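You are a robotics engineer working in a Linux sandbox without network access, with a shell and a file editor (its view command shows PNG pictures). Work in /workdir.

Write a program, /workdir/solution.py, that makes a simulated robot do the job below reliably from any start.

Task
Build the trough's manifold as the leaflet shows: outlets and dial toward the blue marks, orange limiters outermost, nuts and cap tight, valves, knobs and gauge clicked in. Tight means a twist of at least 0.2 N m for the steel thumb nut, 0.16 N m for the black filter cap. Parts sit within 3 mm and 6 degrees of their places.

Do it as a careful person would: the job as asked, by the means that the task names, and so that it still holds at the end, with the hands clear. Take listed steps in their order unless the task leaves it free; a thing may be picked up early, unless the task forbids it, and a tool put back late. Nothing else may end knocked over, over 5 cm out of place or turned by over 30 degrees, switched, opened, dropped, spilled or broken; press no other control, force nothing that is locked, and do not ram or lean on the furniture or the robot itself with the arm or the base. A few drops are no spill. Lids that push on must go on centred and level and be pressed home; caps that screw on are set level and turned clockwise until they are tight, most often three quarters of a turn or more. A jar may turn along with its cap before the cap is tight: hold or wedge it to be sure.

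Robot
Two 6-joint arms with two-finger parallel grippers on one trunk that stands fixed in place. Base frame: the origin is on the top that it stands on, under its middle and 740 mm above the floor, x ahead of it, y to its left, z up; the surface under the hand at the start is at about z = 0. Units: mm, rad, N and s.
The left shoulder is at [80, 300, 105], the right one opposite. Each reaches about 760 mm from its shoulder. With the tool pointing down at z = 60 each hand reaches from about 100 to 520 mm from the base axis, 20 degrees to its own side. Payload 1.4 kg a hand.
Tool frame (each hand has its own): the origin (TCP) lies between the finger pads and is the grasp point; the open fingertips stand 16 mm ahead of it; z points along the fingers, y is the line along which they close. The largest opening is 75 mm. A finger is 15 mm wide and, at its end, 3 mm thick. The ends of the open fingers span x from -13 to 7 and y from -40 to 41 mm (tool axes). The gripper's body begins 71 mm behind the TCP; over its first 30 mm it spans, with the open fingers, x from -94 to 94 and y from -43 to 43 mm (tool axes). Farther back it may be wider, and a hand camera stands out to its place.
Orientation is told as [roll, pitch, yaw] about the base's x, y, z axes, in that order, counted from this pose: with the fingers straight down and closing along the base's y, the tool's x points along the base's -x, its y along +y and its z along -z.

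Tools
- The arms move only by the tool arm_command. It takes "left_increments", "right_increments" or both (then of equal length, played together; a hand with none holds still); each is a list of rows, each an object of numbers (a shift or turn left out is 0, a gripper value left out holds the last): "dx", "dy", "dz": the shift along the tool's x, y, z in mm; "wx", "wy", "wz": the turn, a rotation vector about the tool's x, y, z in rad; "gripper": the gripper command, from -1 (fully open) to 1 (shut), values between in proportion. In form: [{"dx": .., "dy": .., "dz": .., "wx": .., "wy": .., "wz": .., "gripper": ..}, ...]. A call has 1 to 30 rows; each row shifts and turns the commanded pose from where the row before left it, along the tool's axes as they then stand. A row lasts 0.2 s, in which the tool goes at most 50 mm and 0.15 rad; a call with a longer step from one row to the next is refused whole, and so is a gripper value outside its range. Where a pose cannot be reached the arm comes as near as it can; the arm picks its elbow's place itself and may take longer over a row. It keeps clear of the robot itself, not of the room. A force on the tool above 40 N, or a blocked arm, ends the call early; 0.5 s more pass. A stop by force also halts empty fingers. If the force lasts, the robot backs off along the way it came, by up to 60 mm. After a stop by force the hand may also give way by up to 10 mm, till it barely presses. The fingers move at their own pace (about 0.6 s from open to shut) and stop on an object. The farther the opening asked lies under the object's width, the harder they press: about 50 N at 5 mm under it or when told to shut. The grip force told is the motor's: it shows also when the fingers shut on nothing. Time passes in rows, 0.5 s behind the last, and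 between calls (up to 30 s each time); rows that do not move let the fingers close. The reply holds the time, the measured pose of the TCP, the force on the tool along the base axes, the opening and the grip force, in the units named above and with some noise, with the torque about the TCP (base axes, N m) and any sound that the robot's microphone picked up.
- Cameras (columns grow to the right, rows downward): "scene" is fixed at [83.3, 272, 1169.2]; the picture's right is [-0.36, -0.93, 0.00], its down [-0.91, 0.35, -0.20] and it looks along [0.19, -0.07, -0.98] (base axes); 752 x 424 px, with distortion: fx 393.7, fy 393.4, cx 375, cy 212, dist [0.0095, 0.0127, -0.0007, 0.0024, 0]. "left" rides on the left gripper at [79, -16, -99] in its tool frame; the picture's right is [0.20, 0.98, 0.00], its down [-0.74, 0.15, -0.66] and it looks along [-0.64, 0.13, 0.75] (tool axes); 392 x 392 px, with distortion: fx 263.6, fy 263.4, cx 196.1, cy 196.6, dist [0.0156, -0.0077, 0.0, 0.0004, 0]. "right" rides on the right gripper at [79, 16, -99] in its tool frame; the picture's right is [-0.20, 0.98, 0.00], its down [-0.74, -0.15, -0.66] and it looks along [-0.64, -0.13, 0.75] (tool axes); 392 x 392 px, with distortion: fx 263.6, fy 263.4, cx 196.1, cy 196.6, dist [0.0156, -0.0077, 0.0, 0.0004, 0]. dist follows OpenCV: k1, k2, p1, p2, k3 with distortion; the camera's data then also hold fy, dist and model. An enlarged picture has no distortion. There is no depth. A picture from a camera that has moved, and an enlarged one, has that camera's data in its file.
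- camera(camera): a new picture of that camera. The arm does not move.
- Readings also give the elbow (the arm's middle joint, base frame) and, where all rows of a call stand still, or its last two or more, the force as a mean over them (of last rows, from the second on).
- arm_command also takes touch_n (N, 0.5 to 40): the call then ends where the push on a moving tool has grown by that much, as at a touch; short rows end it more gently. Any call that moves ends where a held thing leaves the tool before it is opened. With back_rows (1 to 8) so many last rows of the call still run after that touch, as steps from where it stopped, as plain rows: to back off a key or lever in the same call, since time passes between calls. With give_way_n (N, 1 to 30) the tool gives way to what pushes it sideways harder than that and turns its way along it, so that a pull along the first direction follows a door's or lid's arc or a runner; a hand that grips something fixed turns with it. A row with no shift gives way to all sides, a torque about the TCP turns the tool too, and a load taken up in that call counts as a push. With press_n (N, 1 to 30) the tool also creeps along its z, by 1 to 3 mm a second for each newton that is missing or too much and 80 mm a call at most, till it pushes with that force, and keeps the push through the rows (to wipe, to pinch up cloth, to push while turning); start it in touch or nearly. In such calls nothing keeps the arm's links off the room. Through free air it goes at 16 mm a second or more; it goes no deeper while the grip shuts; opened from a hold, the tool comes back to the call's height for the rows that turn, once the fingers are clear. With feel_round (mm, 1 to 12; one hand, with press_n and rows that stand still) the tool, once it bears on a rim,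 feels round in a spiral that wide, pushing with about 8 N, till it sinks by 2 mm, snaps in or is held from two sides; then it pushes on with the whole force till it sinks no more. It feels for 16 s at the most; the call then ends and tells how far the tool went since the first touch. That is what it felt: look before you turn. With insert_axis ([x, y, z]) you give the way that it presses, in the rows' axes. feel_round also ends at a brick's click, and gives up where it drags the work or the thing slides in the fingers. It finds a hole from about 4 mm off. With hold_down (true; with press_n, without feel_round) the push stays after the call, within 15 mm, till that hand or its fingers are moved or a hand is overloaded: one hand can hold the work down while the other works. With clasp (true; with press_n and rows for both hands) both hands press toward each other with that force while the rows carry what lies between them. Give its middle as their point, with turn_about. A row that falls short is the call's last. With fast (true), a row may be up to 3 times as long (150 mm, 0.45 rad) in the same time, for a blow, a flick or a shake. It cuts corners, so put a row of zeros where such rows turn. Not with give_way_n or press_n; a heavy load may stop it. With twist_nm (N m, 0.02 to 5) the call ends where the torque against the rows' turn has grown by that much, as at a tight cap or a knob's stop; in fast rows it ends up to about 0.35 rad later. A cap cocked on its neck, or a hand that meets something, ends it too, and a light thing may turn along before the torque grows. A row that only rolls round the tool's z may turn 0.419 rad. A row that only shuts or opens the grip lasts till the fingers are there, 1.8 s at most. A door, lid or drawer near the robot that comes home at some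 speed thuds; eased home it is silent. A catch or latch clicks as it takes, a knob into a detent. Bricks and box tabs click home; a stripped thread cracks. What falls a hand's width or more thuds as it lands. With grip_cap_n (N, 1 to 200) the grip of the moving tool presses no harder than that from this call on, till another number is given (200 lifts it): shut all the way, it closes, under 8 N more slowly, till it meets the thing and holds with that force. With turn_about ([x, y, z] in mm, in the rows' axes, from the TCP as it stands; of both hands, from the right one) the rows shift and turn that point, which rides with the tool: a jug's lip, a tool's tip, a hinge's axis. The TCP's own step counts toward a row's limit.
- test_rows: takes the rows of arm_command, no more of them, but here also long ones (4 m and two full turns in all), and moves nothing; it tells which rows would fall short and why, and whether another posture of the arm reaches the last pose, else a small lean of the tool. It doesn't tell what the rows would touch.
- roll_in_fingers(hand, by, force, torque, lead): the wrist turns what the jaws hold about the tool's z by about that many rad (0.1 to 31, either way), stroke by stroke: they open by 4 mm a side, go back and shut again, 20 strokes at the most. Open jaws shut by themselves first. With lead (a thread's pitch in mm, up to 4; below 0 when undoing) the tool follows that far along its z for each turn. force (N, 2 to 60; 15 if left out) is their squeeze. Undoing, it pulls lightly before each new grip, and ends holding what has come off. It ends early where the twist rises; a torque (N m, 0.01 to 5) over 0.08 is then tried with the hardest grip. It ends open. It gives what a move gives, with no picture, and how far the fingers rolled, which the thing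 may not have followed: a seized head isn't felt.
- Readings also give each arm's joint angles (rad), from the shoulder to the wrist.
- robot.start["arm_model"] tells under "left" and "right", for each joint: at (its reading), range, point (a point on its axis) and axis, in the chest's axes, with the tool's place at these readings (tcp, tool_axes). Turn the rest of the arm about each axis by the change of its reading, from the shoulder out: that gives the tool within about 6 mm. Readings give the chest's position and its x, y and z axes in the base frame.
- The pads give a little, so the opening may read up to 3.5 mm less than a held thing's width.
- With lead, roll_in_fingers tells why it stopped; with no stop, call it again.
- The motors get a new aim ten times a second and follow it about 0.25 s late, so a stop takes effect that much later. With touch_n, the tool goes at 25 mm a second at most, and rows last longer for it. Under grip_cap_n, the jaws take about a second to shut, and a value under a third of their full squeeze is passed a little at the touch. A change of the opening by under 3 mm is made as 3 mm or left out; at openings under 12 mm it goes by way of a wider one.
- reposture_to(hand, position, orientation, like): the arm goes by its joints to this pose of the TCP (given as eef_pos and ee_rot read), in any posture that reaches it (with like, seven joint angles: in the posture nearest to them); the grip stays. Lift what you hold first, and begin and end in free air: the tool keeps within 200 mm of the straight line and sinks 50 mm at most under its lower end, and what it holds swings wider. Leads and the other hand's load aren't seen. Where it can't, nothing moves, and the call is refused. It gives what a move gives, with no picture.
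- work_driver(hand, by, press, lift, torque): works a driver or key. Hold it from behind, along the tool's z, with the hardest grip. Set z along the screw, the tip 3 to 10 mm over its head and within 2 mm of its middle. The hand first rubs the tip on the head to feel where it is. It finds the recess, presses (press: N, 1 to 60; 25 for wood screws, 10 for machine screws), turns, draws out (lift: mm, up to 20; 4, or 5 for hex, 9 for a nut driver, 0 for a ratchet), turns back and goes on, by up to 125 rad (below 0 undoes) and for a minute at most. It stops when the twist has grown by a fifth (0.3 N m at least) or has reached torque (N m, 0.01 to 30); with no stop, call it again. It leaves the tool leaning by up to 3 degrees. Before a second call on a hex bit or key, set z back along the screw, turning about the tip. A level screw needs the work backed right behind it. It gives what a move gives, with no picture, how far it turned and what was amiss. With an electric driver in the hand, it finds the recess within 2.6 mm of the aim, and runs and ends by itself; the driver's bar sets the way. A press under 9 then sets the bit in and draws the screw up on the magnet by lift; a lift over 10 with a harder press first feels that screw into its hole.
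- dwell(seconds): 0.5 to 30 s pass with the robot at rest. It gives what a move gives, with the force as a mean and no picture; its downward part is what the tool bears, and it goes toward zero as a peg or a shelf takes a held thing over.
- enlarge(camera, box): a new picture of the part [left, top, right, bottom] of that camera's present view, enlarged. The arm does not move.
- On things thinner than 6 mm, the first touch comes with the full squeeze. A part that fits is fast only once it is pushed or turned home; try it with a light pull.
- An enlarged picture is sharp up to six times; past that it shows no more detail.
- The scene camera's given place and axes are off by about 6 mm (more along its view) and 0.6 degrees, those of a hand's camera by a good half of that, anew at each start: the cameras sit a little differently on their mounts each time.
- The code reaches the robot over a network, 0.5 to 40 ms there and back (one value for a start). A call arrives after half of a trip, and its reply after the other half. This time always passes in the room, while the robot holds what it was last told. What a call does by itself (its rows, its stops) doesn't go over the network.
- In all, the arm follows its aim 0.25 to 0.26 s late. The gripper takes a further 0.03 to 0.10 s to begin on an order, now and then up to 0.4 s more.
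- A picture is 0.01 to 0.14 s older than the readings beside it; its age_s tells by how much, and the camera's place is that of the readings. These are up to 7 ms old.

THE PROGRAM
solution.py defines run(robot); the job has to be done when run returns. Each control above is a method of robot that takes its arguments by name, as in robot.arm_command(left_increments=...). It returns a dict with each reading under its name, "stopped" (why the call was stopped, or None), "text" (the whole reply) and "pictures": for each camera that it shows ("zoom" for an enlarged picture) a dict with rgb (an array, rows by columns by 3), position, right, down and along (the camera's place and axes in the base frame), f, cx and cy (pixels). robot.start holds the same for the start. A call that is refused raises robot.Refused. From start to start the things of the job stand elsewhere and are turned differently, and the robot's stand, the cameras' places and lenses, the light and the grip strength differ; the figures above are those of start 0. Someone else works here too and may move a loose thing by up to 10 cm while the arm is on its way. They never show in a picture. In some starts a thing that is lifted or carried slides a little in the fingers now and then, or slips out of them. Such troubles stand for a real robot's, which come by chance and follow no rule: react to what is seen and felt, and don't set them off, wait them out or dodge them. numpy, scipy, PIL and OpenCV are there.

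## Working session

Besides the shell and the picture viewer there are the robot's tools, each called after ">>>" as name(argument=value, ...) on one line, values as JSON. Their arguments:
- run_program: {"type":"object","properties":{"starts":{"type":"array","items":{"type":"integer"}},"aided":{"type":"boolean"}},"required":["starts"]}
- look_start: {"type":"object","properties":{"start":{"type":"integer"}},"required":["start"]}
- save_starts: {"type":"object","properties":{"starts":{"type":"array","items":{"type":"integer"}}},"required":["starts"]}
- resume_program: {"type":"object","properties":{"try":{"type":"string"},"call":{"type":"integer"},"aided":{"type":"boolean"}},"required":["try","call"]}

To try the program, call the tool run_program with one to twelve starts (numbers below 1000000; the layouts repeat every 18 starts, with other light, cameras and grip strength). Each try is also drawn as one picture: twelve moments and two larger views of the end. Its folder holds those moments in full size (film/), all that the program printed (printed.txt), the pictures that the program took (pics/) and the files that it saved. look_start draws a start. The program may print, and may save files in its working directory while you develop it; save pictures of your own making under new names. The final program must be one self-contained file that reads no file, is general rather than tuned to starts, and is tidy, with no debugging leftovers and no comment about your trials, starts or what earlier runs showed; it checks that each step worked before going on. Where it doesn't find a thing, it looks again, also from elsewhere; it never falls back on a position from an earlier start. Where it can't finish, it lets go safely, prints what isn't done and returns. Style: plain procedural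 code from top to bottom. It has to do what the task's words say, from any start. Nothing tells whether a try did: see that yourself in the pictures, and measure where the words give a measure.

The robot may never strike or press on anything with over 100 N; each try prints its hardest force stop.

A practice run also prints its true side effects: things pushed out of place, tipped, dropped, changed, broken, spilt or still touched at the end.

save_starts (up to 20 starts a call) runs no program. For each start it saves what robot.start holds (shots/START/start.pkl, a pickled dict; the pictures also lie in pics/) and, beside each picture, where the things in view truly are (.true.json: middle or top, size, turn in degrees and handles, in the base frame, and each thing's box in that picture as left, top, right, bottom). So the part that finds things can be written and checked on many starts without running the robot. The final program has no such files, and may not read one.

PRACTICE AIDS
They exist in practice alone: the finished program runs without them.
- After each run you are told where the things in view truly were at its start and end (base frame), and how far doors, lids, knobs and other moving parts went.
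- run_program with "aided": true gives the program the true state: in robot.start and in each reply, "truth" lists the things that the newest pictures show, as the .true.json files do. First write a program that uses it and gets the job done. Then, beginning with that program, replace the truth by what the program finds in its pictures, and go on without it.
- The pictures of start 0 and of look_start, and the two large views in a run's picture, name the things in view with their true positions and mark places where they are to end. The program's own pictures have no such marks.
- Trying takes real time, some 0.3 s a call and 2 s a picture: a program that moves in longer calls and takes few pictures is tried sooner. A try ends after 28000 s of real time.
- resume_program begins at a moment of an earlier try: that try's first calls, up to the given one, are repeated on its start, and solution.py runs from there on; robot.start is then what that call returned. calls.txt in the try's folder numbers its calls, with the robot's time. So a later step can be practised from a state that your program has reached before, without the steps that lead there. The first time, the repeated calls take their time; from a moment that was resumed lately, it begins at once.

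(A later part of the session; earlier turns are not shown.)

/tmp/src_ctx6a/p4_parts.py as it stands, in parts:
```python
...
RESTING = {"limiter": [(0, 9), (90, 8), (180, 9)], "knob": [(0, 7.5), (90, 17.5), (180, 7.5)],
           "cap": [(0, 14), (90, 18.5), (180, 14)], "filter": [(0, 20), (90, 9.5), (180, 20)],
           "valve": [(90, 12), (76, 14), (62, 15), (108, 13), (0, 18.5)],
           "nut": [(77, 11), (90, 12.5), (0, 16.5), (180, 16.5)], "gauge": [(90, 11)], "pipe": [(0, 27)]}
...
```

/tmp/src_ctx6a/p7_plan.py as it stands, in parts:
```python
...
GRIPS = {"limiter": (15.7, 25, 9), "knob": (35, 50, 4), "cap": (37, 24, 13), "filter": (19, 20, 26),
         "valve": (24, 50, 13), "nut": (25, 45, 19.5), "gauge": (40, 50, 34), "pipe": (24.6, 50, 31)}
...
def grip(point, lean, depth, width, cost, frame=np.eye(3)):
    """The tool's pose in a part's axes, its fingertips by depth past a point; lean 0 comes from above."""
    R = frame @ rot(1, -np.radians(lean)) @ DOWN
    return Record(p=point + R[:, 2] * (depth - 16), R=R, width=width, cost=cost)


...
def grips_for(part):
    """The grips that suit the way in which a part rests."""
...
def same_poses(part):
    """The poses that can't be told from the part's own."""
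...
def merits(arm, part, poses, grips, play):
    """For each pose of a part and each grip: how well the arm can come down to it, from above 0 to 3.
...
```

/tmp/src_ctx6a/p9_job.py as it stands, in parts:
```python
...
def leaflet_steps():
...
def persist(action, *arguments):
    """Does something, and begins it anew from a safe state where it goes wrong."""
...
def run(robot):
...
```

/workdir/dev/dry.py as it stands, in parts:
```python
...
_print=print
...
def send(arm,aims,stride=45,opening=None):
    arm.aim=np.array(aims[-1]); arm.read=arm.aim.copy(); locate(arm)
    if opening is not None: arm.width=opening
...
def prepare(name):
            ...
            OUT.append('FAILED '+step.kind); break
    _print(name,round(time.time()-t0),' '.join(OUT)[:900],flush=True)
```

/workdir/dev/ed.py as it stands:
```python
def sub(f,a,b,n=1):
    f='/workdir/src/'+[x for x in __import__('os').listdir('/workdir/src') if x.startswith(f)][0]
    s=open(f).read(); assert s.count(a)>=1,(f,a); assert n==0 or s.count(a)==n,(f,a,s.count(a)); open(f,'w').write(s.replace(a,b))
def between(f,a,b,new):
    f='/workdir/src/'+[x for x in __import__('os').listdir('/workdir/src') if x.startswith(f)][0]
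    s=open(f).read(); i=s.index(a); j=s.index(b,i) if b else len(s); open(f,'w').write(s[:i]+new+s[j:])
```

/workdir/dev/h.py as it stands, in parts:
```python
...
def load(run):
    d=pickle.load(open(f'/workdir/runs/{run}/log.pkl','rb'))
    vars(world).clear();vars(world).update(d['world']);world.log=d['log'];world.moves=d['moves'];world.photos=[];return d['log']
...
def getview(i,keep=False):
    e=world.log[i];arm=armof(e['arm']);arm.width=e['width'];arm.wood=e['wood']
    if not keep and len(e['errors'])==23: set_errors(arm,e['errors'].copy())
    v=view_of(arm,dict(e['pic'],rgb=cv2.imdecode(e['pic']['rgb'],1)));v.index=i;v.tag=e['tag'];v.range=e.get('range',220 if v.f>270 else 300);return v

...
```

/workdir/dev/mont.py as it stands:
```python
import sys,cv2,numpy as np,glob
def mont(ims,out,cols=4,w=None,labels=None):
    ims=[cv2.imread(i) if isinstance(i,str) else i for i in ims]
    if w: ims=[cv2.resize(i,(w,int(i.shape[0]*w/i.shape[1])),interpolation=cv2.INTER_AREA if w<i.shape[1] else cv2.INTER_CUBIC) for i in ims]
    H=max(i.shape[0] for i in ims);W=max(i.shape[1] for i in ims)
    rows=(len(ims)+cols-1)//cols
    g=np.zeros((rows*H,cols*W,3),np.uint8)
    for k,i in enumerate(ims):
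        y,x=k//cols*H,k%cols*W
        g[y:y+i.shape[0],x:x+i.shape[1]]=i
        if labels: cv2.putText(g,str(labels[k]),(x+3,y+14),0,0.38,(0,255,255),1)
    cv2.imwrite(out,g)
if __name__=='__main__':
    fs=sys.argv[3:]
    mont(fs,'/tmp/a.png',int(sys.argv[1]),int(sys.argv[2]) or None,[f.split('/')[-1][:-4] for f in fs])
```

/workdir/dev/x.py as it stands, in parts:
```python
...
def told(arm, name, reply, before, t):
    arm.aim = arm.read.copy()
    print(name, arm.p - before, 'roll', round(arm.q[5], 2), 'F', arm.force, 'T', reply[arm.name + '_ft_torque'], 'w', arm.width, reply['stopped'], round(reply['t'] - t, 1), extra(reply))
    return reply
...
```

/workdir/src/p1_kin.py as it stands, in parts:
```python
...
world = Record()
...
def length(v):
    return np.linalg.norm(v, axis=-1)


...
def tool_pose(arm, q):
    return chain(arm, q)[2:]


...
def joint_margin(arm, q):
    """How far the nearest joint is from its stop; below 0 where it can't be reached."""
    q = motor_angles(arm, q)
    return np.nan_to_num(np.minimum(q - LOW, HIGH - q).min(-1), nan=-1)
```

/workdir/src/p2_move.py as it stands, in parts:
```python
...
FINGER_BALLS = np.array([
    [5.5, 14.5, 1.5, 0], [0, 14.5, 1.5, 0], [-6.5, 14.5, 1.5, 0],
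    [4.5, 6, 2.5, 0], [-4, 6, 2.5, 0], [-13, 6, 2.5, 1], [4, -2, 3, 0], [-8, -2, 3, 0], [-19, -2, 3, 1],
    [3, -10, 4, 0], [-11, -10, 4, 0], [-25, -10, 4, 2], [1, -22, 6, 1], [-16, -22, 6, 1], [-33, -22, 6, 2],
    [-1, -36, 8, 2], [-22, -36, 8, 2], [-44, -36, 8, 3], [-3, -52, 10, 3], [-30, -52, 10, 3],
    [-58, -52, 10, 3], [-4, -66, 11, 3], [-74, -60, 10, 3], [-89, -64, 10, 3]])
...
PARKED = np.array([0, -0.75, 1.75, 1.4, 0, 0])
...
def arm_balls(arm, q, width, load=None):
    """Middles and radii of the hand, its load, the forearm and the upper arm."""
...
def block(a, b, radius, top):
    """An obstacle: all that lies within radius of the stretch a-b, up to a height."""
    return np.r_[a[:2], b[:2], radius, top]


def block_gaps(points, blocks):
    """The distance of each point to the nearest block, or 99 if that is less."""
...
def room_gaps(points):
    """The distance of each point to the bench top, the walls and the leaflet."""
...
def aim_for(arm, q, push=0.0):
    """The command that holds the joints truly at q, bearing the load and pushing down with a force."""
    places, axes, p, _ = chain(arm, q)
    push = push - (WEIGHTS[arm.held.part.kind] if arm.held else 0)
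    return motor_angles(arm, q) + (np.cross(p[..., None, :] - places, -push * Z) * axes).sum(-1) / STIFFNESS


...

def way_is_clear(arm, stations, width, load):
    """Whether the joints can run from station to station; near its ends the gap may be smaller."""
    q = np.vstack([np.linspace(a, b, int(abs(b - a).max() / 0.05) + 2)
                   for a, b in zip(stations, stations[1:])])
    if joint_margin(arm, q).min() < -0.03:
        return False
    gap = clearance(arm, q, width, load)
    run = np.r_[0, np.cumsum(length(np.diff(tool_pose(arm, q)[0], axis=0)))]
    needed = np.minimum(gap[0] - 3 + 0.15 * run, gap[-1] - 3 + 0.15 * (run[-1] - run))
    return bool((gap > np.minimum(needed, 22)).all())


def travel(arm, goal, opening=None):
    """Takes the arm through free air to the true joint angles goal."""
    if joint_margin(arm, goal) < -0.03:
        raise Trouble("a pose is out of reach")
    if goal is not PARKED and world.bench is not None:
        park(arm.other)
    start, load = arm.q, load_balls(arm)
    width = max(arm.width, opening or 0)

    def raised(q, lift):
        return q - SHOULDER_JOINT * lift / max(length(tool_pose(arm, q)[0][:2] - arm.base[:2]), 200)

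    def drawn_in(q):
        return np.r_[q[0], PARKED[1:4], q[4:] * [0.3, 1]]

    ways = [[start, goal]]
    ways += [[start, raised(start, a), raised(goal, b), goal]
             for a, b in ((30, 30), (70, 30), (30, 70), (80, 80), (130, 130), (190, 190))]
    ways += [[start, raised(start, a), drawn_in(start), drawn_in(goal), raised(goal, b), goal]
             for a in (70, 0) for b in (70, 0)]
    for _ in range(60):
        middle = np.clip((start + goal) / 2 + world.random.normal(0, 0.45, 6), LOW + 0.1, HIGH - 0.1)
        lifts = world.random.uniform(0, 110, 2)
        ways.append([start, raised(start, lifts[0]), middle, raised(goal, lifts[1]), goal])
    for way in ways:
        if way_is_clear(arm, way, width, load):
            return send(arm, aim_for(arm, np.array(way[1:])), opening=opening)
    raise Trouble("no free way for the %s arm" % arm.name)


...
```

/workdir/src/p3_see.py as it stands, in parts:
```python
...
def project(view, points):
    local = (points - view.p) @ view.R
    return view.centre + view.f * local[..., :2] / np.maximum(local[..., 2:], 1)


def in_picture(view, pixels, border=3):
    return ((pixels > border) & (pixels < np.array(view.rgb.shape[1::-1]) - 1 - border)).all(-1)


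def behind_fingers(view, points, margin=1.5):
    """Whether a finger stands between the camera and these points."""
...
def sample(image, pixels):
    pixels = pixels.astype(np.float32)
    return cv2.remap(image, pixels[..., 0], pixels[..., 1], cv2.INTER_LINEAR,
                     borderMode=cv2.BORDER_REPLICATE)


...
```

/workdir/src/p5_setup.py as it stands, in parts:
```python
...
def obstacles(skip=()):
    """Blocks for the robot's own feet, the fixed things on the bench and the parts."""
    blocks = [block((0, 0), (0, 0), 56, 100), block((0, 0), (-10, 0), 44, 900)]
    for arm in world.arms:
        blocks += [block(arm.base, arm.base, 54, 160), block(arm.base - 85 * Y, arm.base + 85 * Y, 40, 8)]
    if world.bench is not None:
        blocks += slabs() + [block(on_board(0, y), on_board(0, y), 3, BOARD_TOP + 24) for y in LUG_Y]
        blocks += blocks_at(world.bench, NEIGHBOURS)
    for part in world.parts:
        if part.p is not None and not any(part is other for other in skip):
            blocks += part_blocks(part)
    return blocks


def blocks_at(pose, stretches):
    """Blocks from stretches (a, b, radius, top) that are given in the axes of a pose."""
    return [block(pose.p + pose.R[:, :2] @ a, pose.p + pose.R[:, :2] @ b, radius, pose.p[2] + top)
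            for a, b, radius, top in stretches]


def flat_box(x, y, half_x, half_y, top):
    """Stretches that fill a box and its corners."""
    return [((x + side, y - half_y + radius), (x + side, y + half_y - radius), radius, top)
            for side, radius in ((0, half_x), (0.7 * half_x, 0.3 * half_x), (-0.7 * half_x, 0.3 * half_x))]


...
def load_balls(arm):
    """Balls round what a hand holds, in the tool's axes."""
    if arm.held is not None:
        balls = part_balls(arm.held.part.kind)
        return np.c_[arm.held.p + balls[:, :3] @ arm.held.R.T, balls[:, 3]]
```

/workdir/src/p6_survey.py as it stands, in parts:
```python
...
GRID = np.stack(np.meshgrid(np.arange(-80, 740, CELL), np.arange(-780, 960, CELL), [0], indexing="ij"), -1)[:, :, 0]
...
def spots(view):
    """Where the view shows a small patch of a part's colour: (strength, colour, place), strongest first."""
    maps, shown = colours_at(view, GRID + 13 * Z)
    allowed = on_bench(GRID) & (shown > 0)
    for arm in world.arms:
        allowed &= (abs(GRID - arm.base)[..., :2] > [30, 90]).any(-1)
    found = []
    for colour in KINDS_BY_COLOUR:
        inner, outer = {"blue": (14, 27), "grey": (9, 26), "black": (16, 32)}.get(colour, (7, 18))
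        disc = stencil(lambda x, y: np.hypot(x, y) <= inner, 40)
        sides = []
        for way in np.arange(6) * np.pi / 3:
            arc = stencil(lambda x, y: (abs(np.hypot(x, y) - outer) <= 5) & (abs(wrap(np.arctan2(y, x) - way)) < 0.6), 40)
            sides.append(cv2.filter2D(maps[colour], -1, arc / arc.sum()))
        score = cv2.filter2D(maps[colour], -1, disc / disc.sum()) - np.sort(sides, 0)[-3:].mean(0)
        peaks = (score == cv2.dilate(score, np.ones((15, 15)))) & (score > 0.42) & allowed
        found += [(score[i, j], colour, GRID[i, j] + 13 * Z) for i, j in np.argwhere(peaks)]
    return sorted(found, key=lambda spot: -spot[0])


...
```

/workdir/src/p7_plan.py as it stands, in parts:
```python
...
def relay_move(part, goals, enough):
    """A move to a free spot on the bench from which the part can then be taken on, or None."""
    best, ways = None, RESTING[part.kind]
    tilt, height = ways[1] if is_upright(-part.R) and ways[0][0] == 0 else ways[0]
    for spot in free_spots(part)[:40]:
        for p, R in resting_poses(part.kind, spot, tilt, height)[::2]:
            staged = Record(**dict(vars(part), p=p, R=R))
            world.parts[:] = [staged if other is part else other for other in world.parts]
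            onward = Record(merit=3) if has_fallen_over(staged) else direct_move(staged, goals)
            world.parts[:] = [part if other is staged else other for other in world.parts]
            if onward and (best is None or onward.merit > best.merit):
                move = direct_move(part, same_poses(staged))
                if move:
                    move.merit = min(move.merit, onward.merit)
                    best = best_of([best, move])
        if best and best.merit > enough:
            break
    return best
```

View /tmp/a.png

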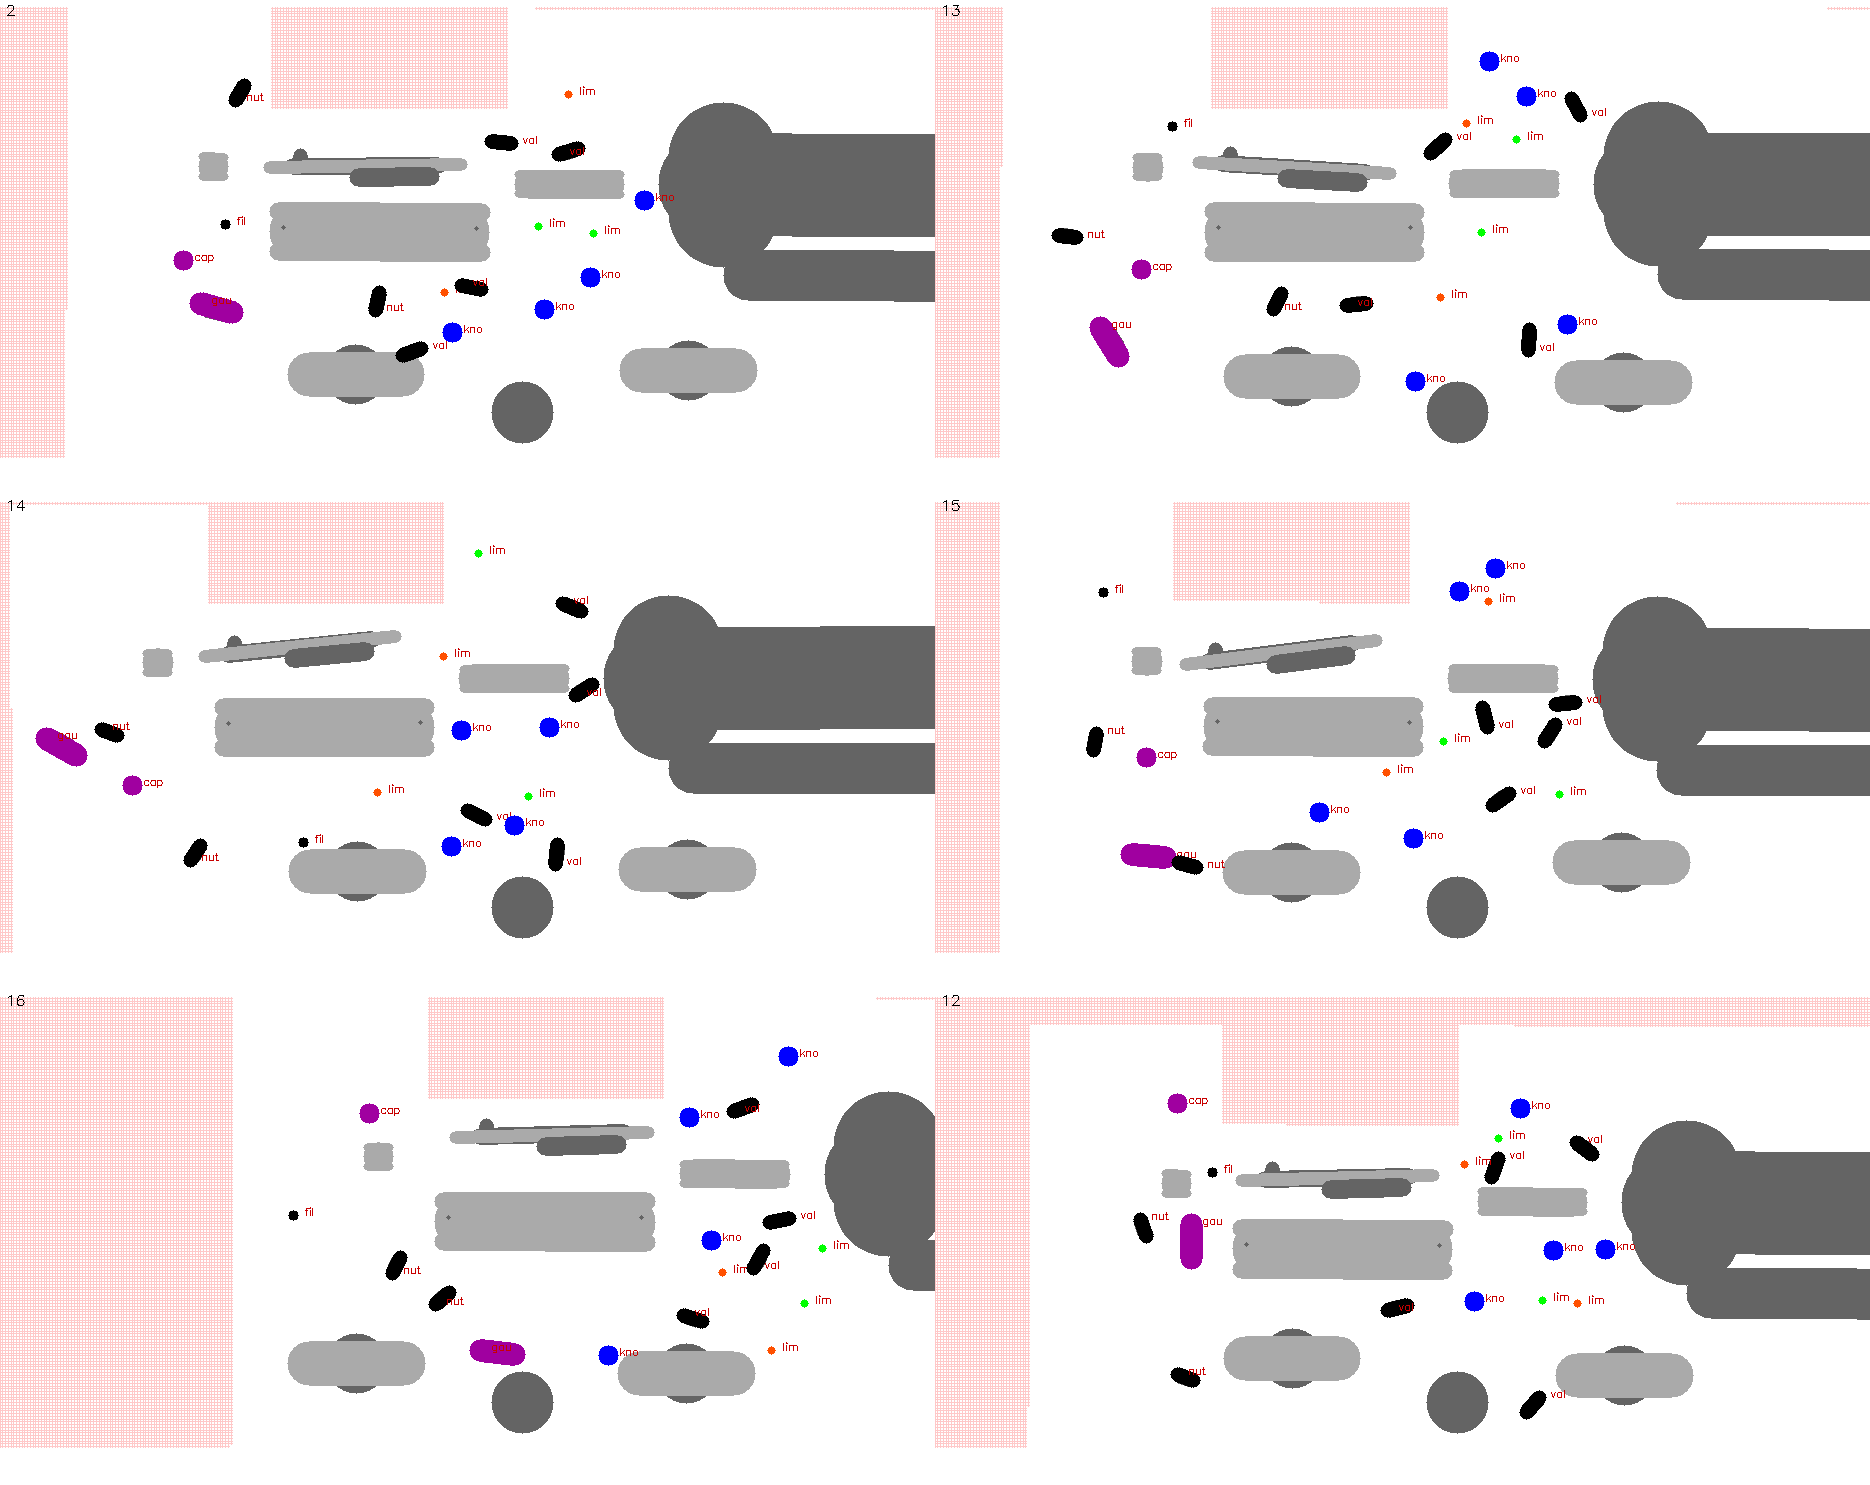

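```bash
cd /workdir; grep -n "for lean in" /tmp/src_ctx5a/*.py; cat > /tmp/t2.py <<'E'
import sys; __name__='x'; exec(open('/workdir/dev/dry.py').read())
for s,at in ((13,(638,-58)),(14,(644,80)),(15,(573,643)),(16,(629,-483)),(2,(385,-222))):
    vars(world).update(pickle.load(open(f'/tmp/u{s}.pkl','rb')))
    part=min(world.parts,key=lambda p:length(p.p[:2]-at)); width,_,tips=GRIPS[part.kind]
    leans=(-45,-30,-20,-10,0,10,20,30,38,45)
    G=[grip((tips + 5 + 5.5 * np.sin(np.radians(abs(lean)))) * Z, lean, 5, width, 0) for lean in leans]
    for arm in world.arms:
        _print(s,part.kind,arm.name,merits(arm,part,same_poses(part),G,16).max(0))
E
python /tmp/t2.py
```

```text
/tmp/src_ctx5a/p7_plan.py:29:                for yaw in np.radians(np.arange(0, 360, 15)) for lean in (0, -12, -24)]
/tmp/src_ctx5a/p7_plan.py:34:                for lean in (0, -10, -20, -30, -38, -45)]
/tmp/src_ctx5a/p7_plan.py:35:    grips = [grip(CROSSING[kind] * Z, lean, 5.5, width, 0) for lean in np.arange(35, 130, 5)]
/tmp/src_ctx5a/p7_plan.py:38:                  for lean in range(45, 136, 15) for spin in (-0.9, -0.45, 0.45, 0.9)]
/tmp/src_ctx5a/p7_plan.py:41:        grips += [grip(tall / 2 * Z, lean, 4.5, tall, 0.6, rot(0, np.pi / 2)) for lean in range(45, 136, 15)]
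13 knob left [0. 0. 0. 0. 0. 0. 0. 0. 0. 0.]
13 knob right [0.   0.   0.   0.   0.   0.   0.   0.   2.59 3.  ]
14 limiter left [0.   0.   0.   0.   0.   0.   0.   0.   2.82 3.  ]
14 limiter right [0. 0. 0. 0. 0. 0. 0. 0. 0. 0.]
15 filter left [0. 0. 0. 0. 0. 0. 0. 0. 3. 3.]
15 filter right [0. 0. 0. 0. 0. 0. 0. 0. 0. 0.]
16 knob left [0. 0. 0. 0. 0. 0. 0. 0. 0. 0.]
16 knob right [0. 0. 0. 0. 0. 0. 0. 0. 3. 3.]
2 knob left [0. 0. 0. 0. 0. 0. 0. 0. 3. 3.]
2 knob right [0.   2.1  3.   0.   0.   0.   0.   0.   2.52 2.8 ]
```

```bash
cd /workdir; cat > /tmp/e.py <<'E'
import sys; sys.path.insert(0,'dev')
from ed import *
sub('p7','for lean in (0, -10, -20, -30, -38, -45)]','for lean in (0, -10, -20, -30, -38, -45, 10, 20, 30, 38, 45, 52)]')
sub('p7','for lean in (0, -12, -24)]','for lean in (0, -12, -24, 12, 24)]')
sub('p7','''    best, ways = None, RESTING[part.kind]
''','''    if not any(merits(arm, part, same_poses(part), grips_for(part), 16).any() for arm in world.arms):
        return None
    best, ways = None, RESTING[part.kind]
''')
E
python /tmp/e.py; sed -i "s/' '.join(OUT)\[:900\]/__import__('re').sub(r'(!![^!]*)\\\\1+',r'\\\\1(rep) ',' '.join(OUT))[:900]/" dev/dry.py; tail -1 dev/dry.py
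(timeout 500 python dev/dry.py 032_start{2,3,4,6,8}_00end > /tmp/d1.txt 2>&1 &  timeout 500 python dev/dry.py 032_start{1,9,12,13,14,15,16}_00end > /tmp/d2.txt 2>&1; wait); cat /tmp/d1.txt /tmp/d2.txt
```

```text
    _print(name,round(time.time()-t0),__import__('re').sub(r'(!![^!]*)\1+',r'\1(rep) ',' '.join(OUT))[:900],flush=True)
032_start2_00end 12 pip:l3.0/0>0 nut:l2.9/38>38 + nut:l3.0/17>60 scl25 nut:l2.3/12>7 + nut:l3.0/22>55 scl26 fil:l3.0/0>0 cap:l3.0/0>0 scl31 lim:l3.0/0>0 lim:l3.0/0>0 lim:l2.6/0>0 lim:r1.6/20>20 val:l3.0/20>70 val:r3.0/36>55 val:l3.0/45>45 !!Setback: no valve can be taken to its place (rep) FAILED valve
032_start3_00end 16 pip:l2.7/12>12 nut:l3.0/42>35 scl23 nut:l3.0/18>18 + nut:l3.0/27>50 scl26 fil:l3.0/0>0 cap:l3.0/0>0 scl31 lim:l2.0/20>20 lim:l3.0/0>0 lim:r2.0/20>20 lim:r2.4/0>0 val:l3.0/46>45 val:r2.4/25>65 !!Setback: no free way for the right arm + val:r2.3/25>65 val:r3.0/5>5 + val:l3.0/25>65 val:r2.3/45>45 + val:l3.0/25>65 kno:l2.9/0>0 kno:r1.6/30>30 kno:r2.0/20>20 kno:r1.5/20>20 gau:l3.0/41>50 gl-0.76 gl-1.16
032_start4_00end 18 pip:l3.0/0>0 nut:l2.2/12>65 scl25 nut:l2.7/16>18 + nut:l3.0/42>35 scl25 fil:l2.8/0>0 cap:l3.0/0>0 scl31 lim:l3.0/0>0 lim:l2.0/10>10 lim:l1.6/20>20 lim:r1.6/30>30 val:r3.0/21>70 val:l2.8/15>75 val:l2.8/15>75 val:r2.7/35>35 + val:r2.7/25>65 kno:l3.0/0>0 kno:l2.4/10>10 kno:l1.6/30>30 kno:l1.3/38>38 gau:l2.3/11>80 gl-0.99 gl-1.45
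032_start6_00end 23 pip:l2.7/12>12 nut:l3.0/27>50 scl19 nut:l2.9/12>65 scr16 fil:l3.0/0>0 cap:l2.9/0>0 scl31 lim:l3.0/0>0 lim:r2.8/0>0 lim:r2.5/0>0 lim:r2.6/0>0 val:r3.0/35>55 val:r2.7/29>60 val:r3.0/1>0 + val:l3.0/25>65 val:r2.9/10>10 + val:l3.0/25>65 !!Setback: no free way for the left arm + val:r3.0/15>75 kno:l3.0/0>0 kno:l3.0/0>0 kno:r2.7/0>0 kno:r2.9/0>0 gau:l2.8/31>60 gl-0.8 gl-0.77
032_start8_00end 5 pip:l2.7/12>12 nut:l3.0/23>55 scl22 nut:l2.1/14>65 scl27 fil:l3.0/0>0 cap:l3.0/0>0 scl31 lim:r1.6/30>30 lim:r2.0/20>20 lim:r2.2/10>10 lim:r2.0/20>20 val:l3.0/45>45 val:l3.0/45>45 val:r3.0/45>45 val:l2.8/26>65 kno:l3.0/0>0 kno:l2.0/20>20 kno:r2.0/20>20 kno:r2.2/0>0 gau:l3.0/17>75 gl-1.11 gl-0.98
032_start1_00end 18 pip:l3.0/0>0 nut:l3.0/17>60 scl27 nut:l3.0/42>35 scl25 fil:l3.0/0>0 cap:l1.6/30>30 scl31 lim:l2.9/0>0 lim:l2.9/0>0 lim:l2.5/10>10 lim:l3.0/0>0 val:l3.0/45>45 val:r3.0/21>70 !!Setback: no free way for the right arm + val:r2.9/26>65 val:l2.7/20>70 val:r2.5/13>75 kno:l2.8/0>0 kno:l1.6/30>30 kno:l1.6/30>30 kno:r0.8/30>30 gau:l2.8/21>70 gl1.32 gl0.78
032_start9_00end 12 pip:l2.7/12>12 nut:l2.1/25>65 scl22 nut:l2.3/44>43 + nut:l3.0/17>60 scl27 fil:l3.0/0>0 cap:l3.0/0>0 scl31 lim:l3.0/0>0 lim:r2.0/20>20 lim:r2.1/10>10 lim:l2.5/10>10 val:r2.9/26>65 val:r2.9/15>75 val:r2.6/20>70 val:r2.3/45>45 + val:l3.0/25>65 kno:l3.0/0>0 kno:l2.9/0>0 kno:r2.0/20>20 kno:r2.0/20>20 gau:l3.0/41>50 gl-1.57
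032_start12_00end 20 pip:l3.0/0>0 nut:l3.0/42>35 scl24 nut:l2.2/24>55 scl27 fil:l3.0/0>0 cap:l2.3/10>10 scl31 lim:l2.9/0>0 lim:l3.0/0>0 lim:r2.0/20>20 lim:r2.2/0>0 val:l3.0/45>45 val:l2.9/20>70 val:r2.0/18>75 !!Setback: no free way for the right arm + val:r1.9/18>75 !!Setback: no free way for the right arm + val:r2.3/0>0 + val:l2.5/25>65 val:r2.6/5>5 + val:l3.0/45>45 kno:l3.0/0>0 kno:l2.5/0>0 kno:r2.0/20>20 kno:r2.0/10>10 gau:l2.7/41>50 gl-0.94 gl-1.5
032_start13_00end 25 pip:l3.0/0>0 nut:l2.1/12>65 scl25 nut:l3.0/24>23 + nut:r3.0/42>35 scl25 fil:l2.2/10>10 cap:l3.0/0>0 scl31 lim:l3.0/0>0 lim:l3.0/0>0 lim:r1.6/30>30 lim:l1.6/30>30 val:r2.8/15>75 val:l2.8/16>75 val:l2.8/40>50 val:r2.3/30>30 + val:l3.0/40>50 kno:l2.0/20>20 kno:r2.5/10>10 !!Setback: no free way for the right arm kno:r2.5/10>10 + kno:l3.0/0>0 kno:r1.7/20>20 + kno:l3.0/0>0 kno:r1.0/45>45 gau:l2.9/41>50 gl-1.92
032_start14_00end 17 pip:l2.7/12>12 nut:l3.0/37>40 scl27 nut:l3.0/42>35 scl23 fil:l3.0/0>0 cap:l3.0/0>0 scl31 lim:l3.0/0>0 lim:l3.0/0>0 lim:l1.1/38>38 lim:l3.0/0>0 val:l3.0/30>60 val:l2.8/25>65 val:r2.3/30>30 + val:r3.0/20>70 !!Setback: no valve can be taken to its place (rep) FAILED valve
032_start15_00end 11 pip:l3.0/0>0 nut:l3.0/37>40 scl25 nut:l2.8/12>65 scl25 fil:l1.3/38>38 cap:l3.0/0>0 scl31 lim:l3.0/0>0 lim:l3.0/0>0 lim:l2.2/0>0 lim:r2.0/20>20 val:r3.0/15>75 !!Setback: no free way for the right arm (rep) val:r3.0/15>75 val:r2.8/14>75 val:l2.6/30>60 kno:l2.9/0>0 kno:l2.6/0>0 kno:r1.6/30>30 kno:r1.6/30>30 gau:l3.0/16>75 gl-0.98 gl-1.46
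032_start16_00end 21 pip:l2.5/24>24 nut:l3.0/22>55 scl17 nut:l2.9/12>65 !!Setback: no free way for the left arm + nut:l2.7/12>65 scr18 fil:l3.0/0>0 cap:l3.0/0>0 scl31 lim:r2.9/0>0 lim:r3.0/0>0 lim:r2.9/0>0 lim:r3.0/0>0 val:r3.0/40>50 val:r3.0/14>75 val:r3.0/15>15 + val:l3.0/40>50 val:r2.3/15>15 + val:l3.0/35>55 kno:r2.5/0>0 kno:r2.7/0>0 kno:r2.6/0>0 kno:r1.3/38>38 gau:l2.6/44>45 + gau:l3.0/10>80 gl-1.22 gl-0.7
```

```bash
cd /workdir; cat > /tmp/t3.py <<'E'
import sys; __name__='x'; exec(open('/workdir/dev/dry.py').read())
_travel=travel
def parts_of(arm,q,width,load,skip=()):
    middles, radii = arm_balls(arm, q, width, load)
    rg=room_gaps(middles)-radii; bg=block_gaps(middles, obstacles(skip)) - radii
    coarse = np.r_[1, 15, 23, 25, 39, 47:len(radii)]
    hand = coarse[:-10]
    own = length(middles[..., hand, None, :] - middles[..., None, -5:, :]) - radii[hand, None] - radii[-5:] - 8
    om, orr = (balls[len(FINGER_BALLS) * 2 - 1:] for balls in arm_balls(arm.other, PARKED, 75))
    other = length(middles[..., coarse, None, :] - om) - radii[coarse, None] - orr - 25
    return f'room {rg[:-3].min():.0f}@{rg[:-3].argmin()} blk {bg[:-3].min():.0f}@{bg[:-3].argmin()} {middles[bg[:-3].argmin()].round()} own {own.min():.0f} other {other.min():.0f} marg {joint_margin(arm,q):.2f}'
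def travel(arm,goal,opening=None):
    try: _travel(arm,goal,opening)
    except Trouble:
        w,l=max(arm.width,opening or 0),load_balls(arm)
        _print(arm.name,'from',arm.q,arm.p.round(),parts_of(arm,arm.q,w,l)); _print('   to',goal,tool_pose(arm,goal)[0].round(),parts_of(arm,goal,w,l)); raise
if len(sys.argv)>1:
  for s in sys.argv[1:]:
    prepare(f'032_start{s}_00end'); _print('==',s)
    for step in leaflet_steps()[:17]:
        try: persist(do_step,step)
        except Trouble: break
E
(python /tmp/t3.py 3 6 1 > /tmp/d1.txt & python /tmp/t3.py 12 13 15 16 > /tmp/d2.txt; wait); cat /tmp/d1.txt /tmp/d2.txt
```

```text
== 3
right from [0.45 1.04 0.51 1.14 0.23 0.56] [587. -66.  72.] room 18@50 blk 49@59 [513. -83. 304.] own 217 other 358 marg 0.13
   to [ 1.41  1.16  0.55  1.38  1.12 -1.54] [324. 185. 131.] room 63@23 blk 25@35 [308. 206. 114.] own 206 other 22 marg 0.17
== 6
left from [-1.29  0.1   1.93  0.78 -0.29 -0.72] [197. -19.  71.] room 50@58 blk 20@54 [ 90.  24. 126.] own 178 other 194 marg 0.82
   to [-1.47  0.66  1.54  1.1  -1.12  1.4 ] [289. -71. 111.] room 45@23 blk 17@61 [110.   5. 262.] own 184 other 95 marg 0.37
== 1
right from [ 1.02  0.6   1.38  1.36 -0.32  0.97] [171.  44.  71.] room 50@58 blk 49@59 [277.  56. 284.] own 175 other 133 marg 0.15
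   to [1.45 0.66 1.42 0.04 0.83 0.44] [243. 256. 107.] room 41@54 blk 3@61 [ 97.   2. 278.] own 247 other 11 marg 0.66
== 12
right from [ 2.16 -0.    2.13  1.21  0.23 -0.21] [  -8. -135.   69.] room 47@57 blk 16@51 [-67. -70. 137.] own 22 other 264 marg 0.26
   to [1.38 0.4  1.77 0.06 1.12 0.61] [276. 131. 130.] room 53@54 blk 12@60 [105.  -9. 282.] own 229 other 92 marg 0.36
right from [ 2.16 -0.    2.13  1.21  0.23 -0.21] [  -8. -135.   69.] room 47@57 blk 16@51 [-67. -70. 137.] own 22 other 264 marg 0.26
   to [ 1.38  0.2   2.24 -0.46  0.82  0.31] [242. 108. 103.] room 26@54 blk 11@59 [ 99. -33. 217.] own 205 other 129 marg 0.65
== 13
right from [ 0.   -0.75  1.75  1.4  -0.   -0.  ] [ 194. -302.  279.] room 181@63 blk 31@63 [ -37. -302.  223.] own 54 other 465 marg 0.08
   to [ 1.35  0.49  1.51  1.19 -0.18  1.34] [65. 77. 66.] room 49@26 blk 18@24 [57. 49. 53.] own 182 other 102 marg 0.28
== 15
right from [1.39 1.04 0.68 0.51 1.13 0.63] [327. 277. 129.] room 52@54 blk 24@24 [343. 260. 120.] own 258 other 21 marg 0.29
   to [ 0.   -0.75  1.75  1.4   0.    0.  ] [ 223. -298.  272.] room 174@63 blk 25@63 [  -8. -298.  216.] own 54 other 462 marg 0.20
left from [ 0.   -0.75  1.75  1.4   0.    0.  ] [203. 301. 274.] room 175@63 blk 26@63 [-27. 301. 217.] own 54 other 471 marg 0.13
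   to [ 0.08  0.04  1.76  1.36  0.   -1.45] [337. 279. 133.] room 117@0 blk 23@1 [318. 280. 119.] own 152 other 435 marg 0.16
right from [1.39 1.04 0.68 0.51 1.13 0.63] [327. 277. 129.] room 52@54 blk 24@24 [343. 260. 120.] own 258 other 21 marg 0.29
   to [ 0.   -0.75  1.75  1.4   0.    0.  ] [ 223. -298.  272.] room 174@63 blk 25@63 [  -8. -298.  216.] own 54 other 462 marg 0.20
left from [ 0.   -0.75  1.75  1.4   0.    0.  ] [203. 301. 274.] room 175@63 blk 26@63 [-27. 301. 217.] own 54 other 471 marg 0.13
   to [ 0.05  0.12  1.68  1.36  0.   -0.96] [337. 279. 133.] room 117@0 blk 23@1 [321. 289. 119.] own 156 other 429 marg 0.16
right from [1.39 1.04 0.68 0.51 1.13 0.63] [327. 277. 129.] room 52@54 blk 24@24 [343. 260. 120.] own 258 other 21 marg 0.29
   to [ 0.   -0.75  1.75  1.4   0.    0.  ] [ 223. -298.  272.] room 174@63 blk 25@63 [  -8. -298.  216.] own 54 other 462 marg 0.20
left from [ 0.   -0.75  1.75  1.4   0.    0.  ] [203. 301. 274.] room 175@63 blk 26@63 [-27. 301. 217.] own 54 other 471 marg 0.13
   to [-0.13  0.19  1.6   1.37  0.    0.3 ] [337. 279. 133.] room 117@0 blk 23@25 [329. 261. 118.] own 76 other 449 marg 0.15
== 16
left from [-0.39  0.16  1.93  1.27 -0.    0.05] [263. 223.  72.] room 46@57 blk 49@59 [346. 184. 298.] own 43 other 392 marg 0.27
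   to [-1.4   1.06  0.61  1.13 -1.09 -1.19] [ 288. -216.   90.] room 34@54 blk 25@62 [119.  -7. 242.] own 223 other 15 marg 0.23
```

```bash
cd /workdir; cat > /tmp/t4.py <<'E'
exec(open('/workdir/dev/h.py').read())
ims=[]
for s,pt in ((2,(100,220,5)),(16,(90,-190,5)),(14,(100,390,5))):
    log=load(f'032_start{s}'); old=[a.base.copy() for a in world.arms]
    for a in world.arms: a.told=Record(base=a.base.copy(),tilt=np.eye(3)); a.tilt=np.eye(3)
    c=[]
    for i,e in enumerate(log):
        if e['pic']['f']<270:
            v=getview(i); px=project(v,np.array(pt,float))
            if in_picture(v,px,50) and (np.array(pt)-v.p)@v.R[:,2]>0 and not behind_fingers(v,np.array([pt],float))[0]: c.append((length(v.p-pt),i))
    for _,i in sorted(c)[:2]: ims.append(cv2.resize(getview(i).rgb[:,:,::-1],None,fx=1.5,fy=1.5))
mont(ims,'/tmp/a.png',3,None,None)
E
python /tmp/t4.py
```

```text
(no output)
```

View /tmp/a.png

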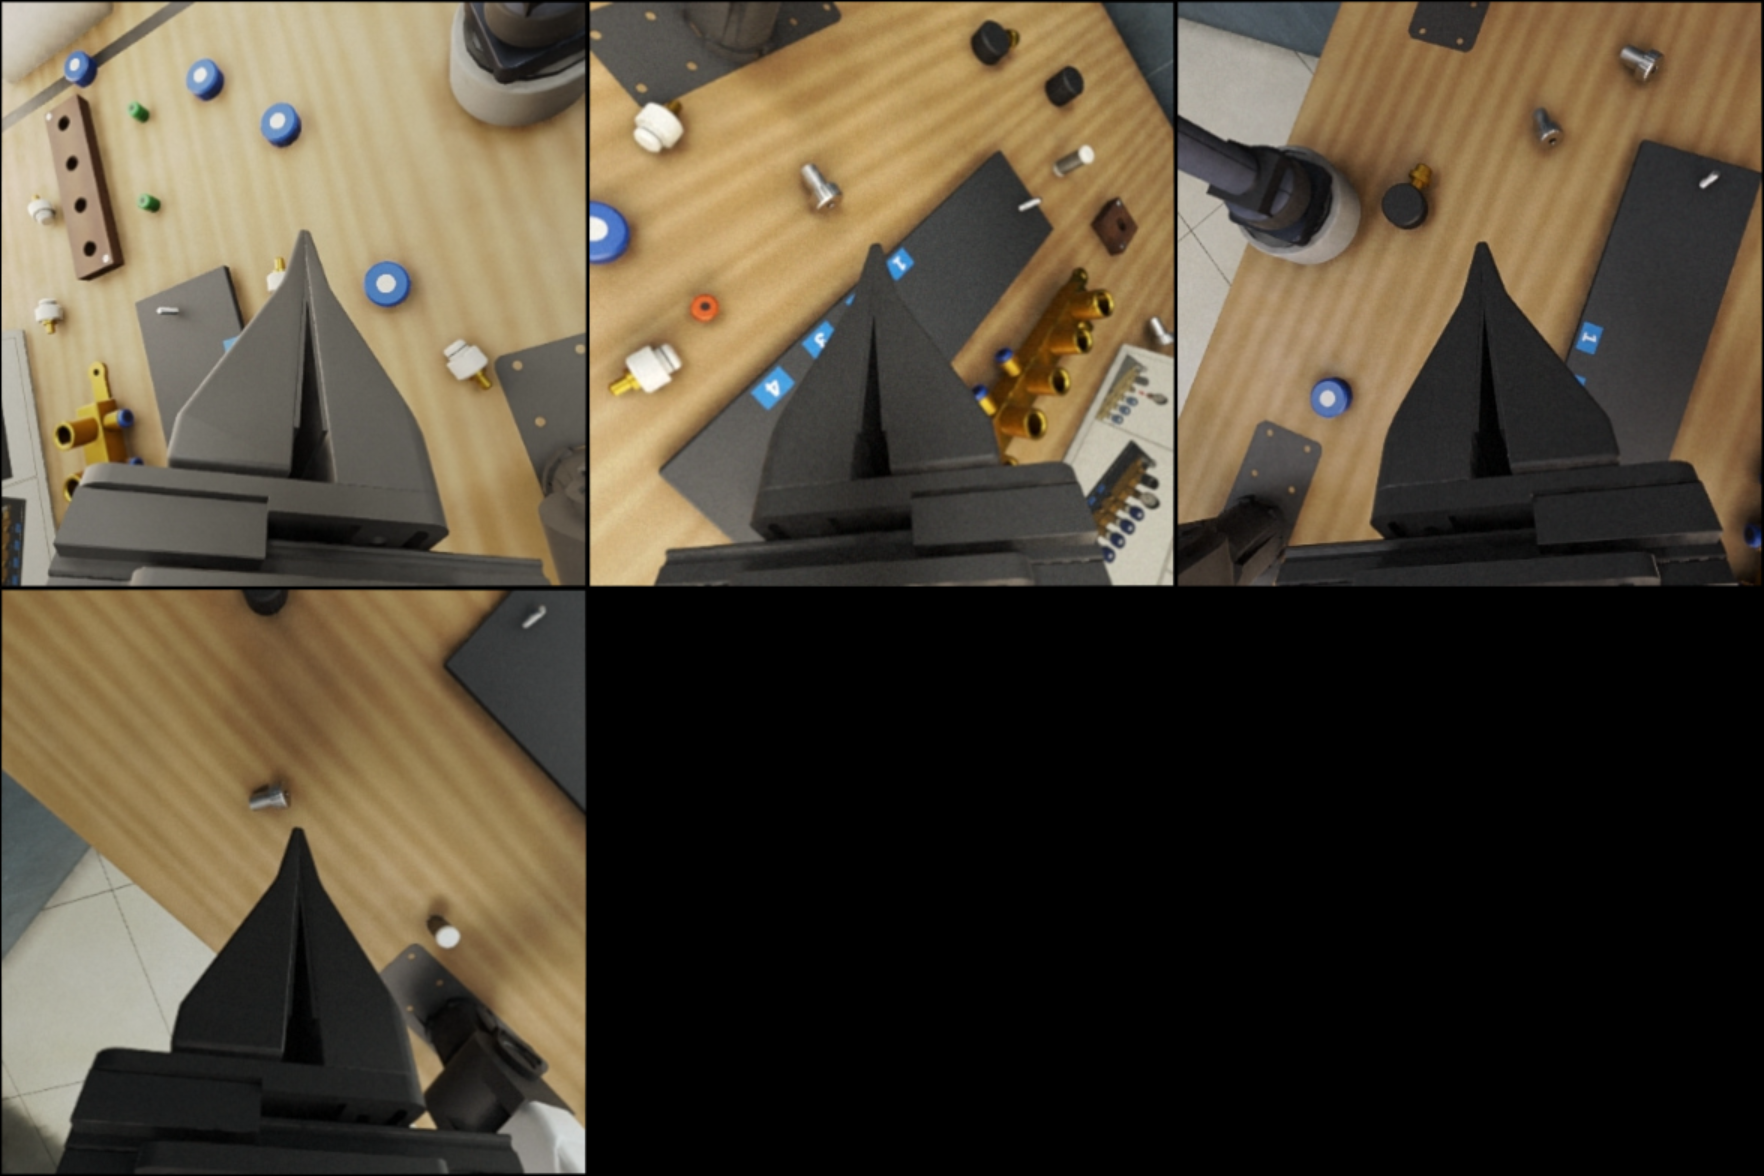

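```bash
cd /workdir; cat > /tmp/t5.py <<'E'
import sys; __name__='x'; exec(open('/workdir/dev/dry.py').read())
ims=[]
for s,an in ((2,0),(16,1),(14,0)):
    log=load(f'032_start{s}'); prepare(f'032_start{s}_00end'); world.log=log
    arm=world.arms[an]; b=arm.base*[1,1,0]
    u,v_=np.meshgrid(np.arange(150,-150.1,-0.5),np.arange(110,-110.1,-0.5))
    pts=b+np.dstack([v_,u,0*u+1])
    c=[]
    for i,e in enumerate(log):
        if e['pic']['f']<270:
            v=getview(i); P=b+np.array([[30,y,0] for y in range(-110,111,20)]); px=project(v,P)
            ok=in_picture(v,px,5)&((P-v.p)@v.R[:,2]>0)&~behind_fingers(v,P); c.append((-ok.sum()+length(v.p-b)/200,i))
    for _,i in sorted(c)[:2]:
        v=getview(i); im=sample(v.rgb,project(v,pts))[:,:,::-1].copy()
        for k in (-100,-50,0,50,100):
            cv2.line(im,(300+2*k,0),(300+2*k,440),(0,255,0),1)
        for k in (-36,0,36): cv2.line(im,(0,220+2*k),(600,220+2*k),(0,255,0),1)
        ims.append(im)
mont(ims,'/tmp/a.png',3,None,None)
E
python /tmp/t5.py
```

```text
(no output)
```

View /tmp/a.png

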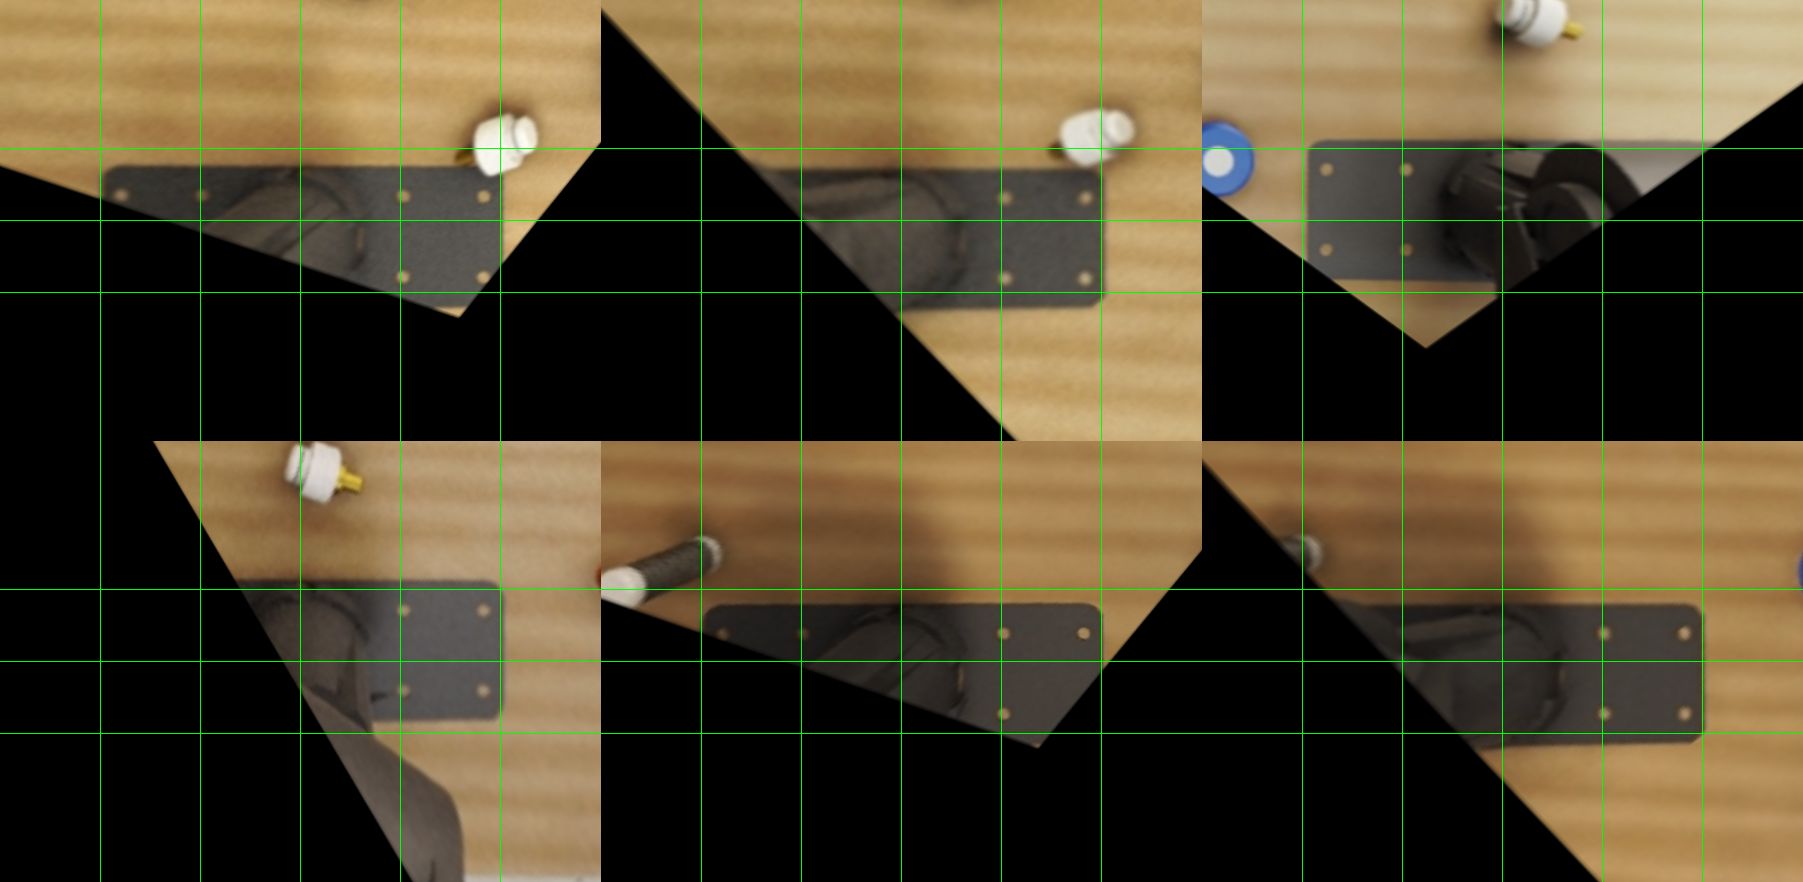

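```bash
cd /workdir; cat > /tmp/e.py <<'E'
import sys; sys.path.insert(0,'dev')
from ed import *
sub('p5','''        blocks += [block(arm.base, arm.base, 54, 160), block(arm.base - 85 * Y, arm.base + 85 * Y, 40, 8)]
''','''        foot = Record(p=arm.told.base, R=np.eye(3))
        blocks += blocks_at(foot, [((0, 0), (0, 0), 54, 160)] + flat_box(0, 0, 35, 100, 3))
''')
sub('p6','abs(GRID - arm.base)','abs(GRID - arm.told.base)')
sub('p2','''def way_is_clear(arm, stations, width, load):
    """Whether the joints can run from station to station; near its ends the gap may be smaller."""''',
'''def way_is_clear(arm, stations, width, load, margin):
    """Whether the joints can run from station to station with a margin; near the ends it may be smaller."""''')
sub('p2','''    needed = np.minimum(gap[0] - 3 + 0.15 * run, gap[-1] - 3 + 0.15 * (run[-1] - run))
    return bool((gap > np.minimum(needed, 22)).all())
''','''    needed = np.minimum(gap[0] + run * margin / 150, gap[-1] + (run[-1] - run) * margin / 150) - 3
    return bool((gap > np.minimum(needed, margin)).all())
''')
sub('p2','''    for way in ways:
        if way_is_clear(arm, way, width, load):
            return send(arm, aim_for(arm, np.array(way[1:])), opening=opening)
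''','''    for margin in (22, 12, 5):
        for way in ways:
            if way_is_clear(arm, way, width, load, margin):
                return send(arm, aim_for(arm, np.array(way[1:])), opening=opening)
''')
E
python /tmp/e.py
(timeout 500 python dev/dry.py 032_start{2,3,4,6,8}_00end > /tmp/d1.txt 2>&1 &  timeout 500 python dev/dry.py 032_start{1,9,12,13,14,15,16}_00end > /tmp/d2.txt 2>&1; wait); cat /tmp/d1.txt /tmp/d2.txt | grep -a '!!'
```

```text
032_start14_00end 19 pip:l2.7/12>12 nut:l3.0/37>40 scl27 nut:l3.0/42>35 scl23 fil:l3.0/0>0 cap:l3.0/0>0 scl31 lim:l3.0/0>0 lim:l3.0/0>0 lim:l1.1/38>38 lim:l3.0/0>0 val:l3.0/30>60 val:l2.8/25>65 val:r2.3/30>30 + val:r3.0/20>70 !!Setback: no valve can be taken to its place (rep) FAILED valve
```

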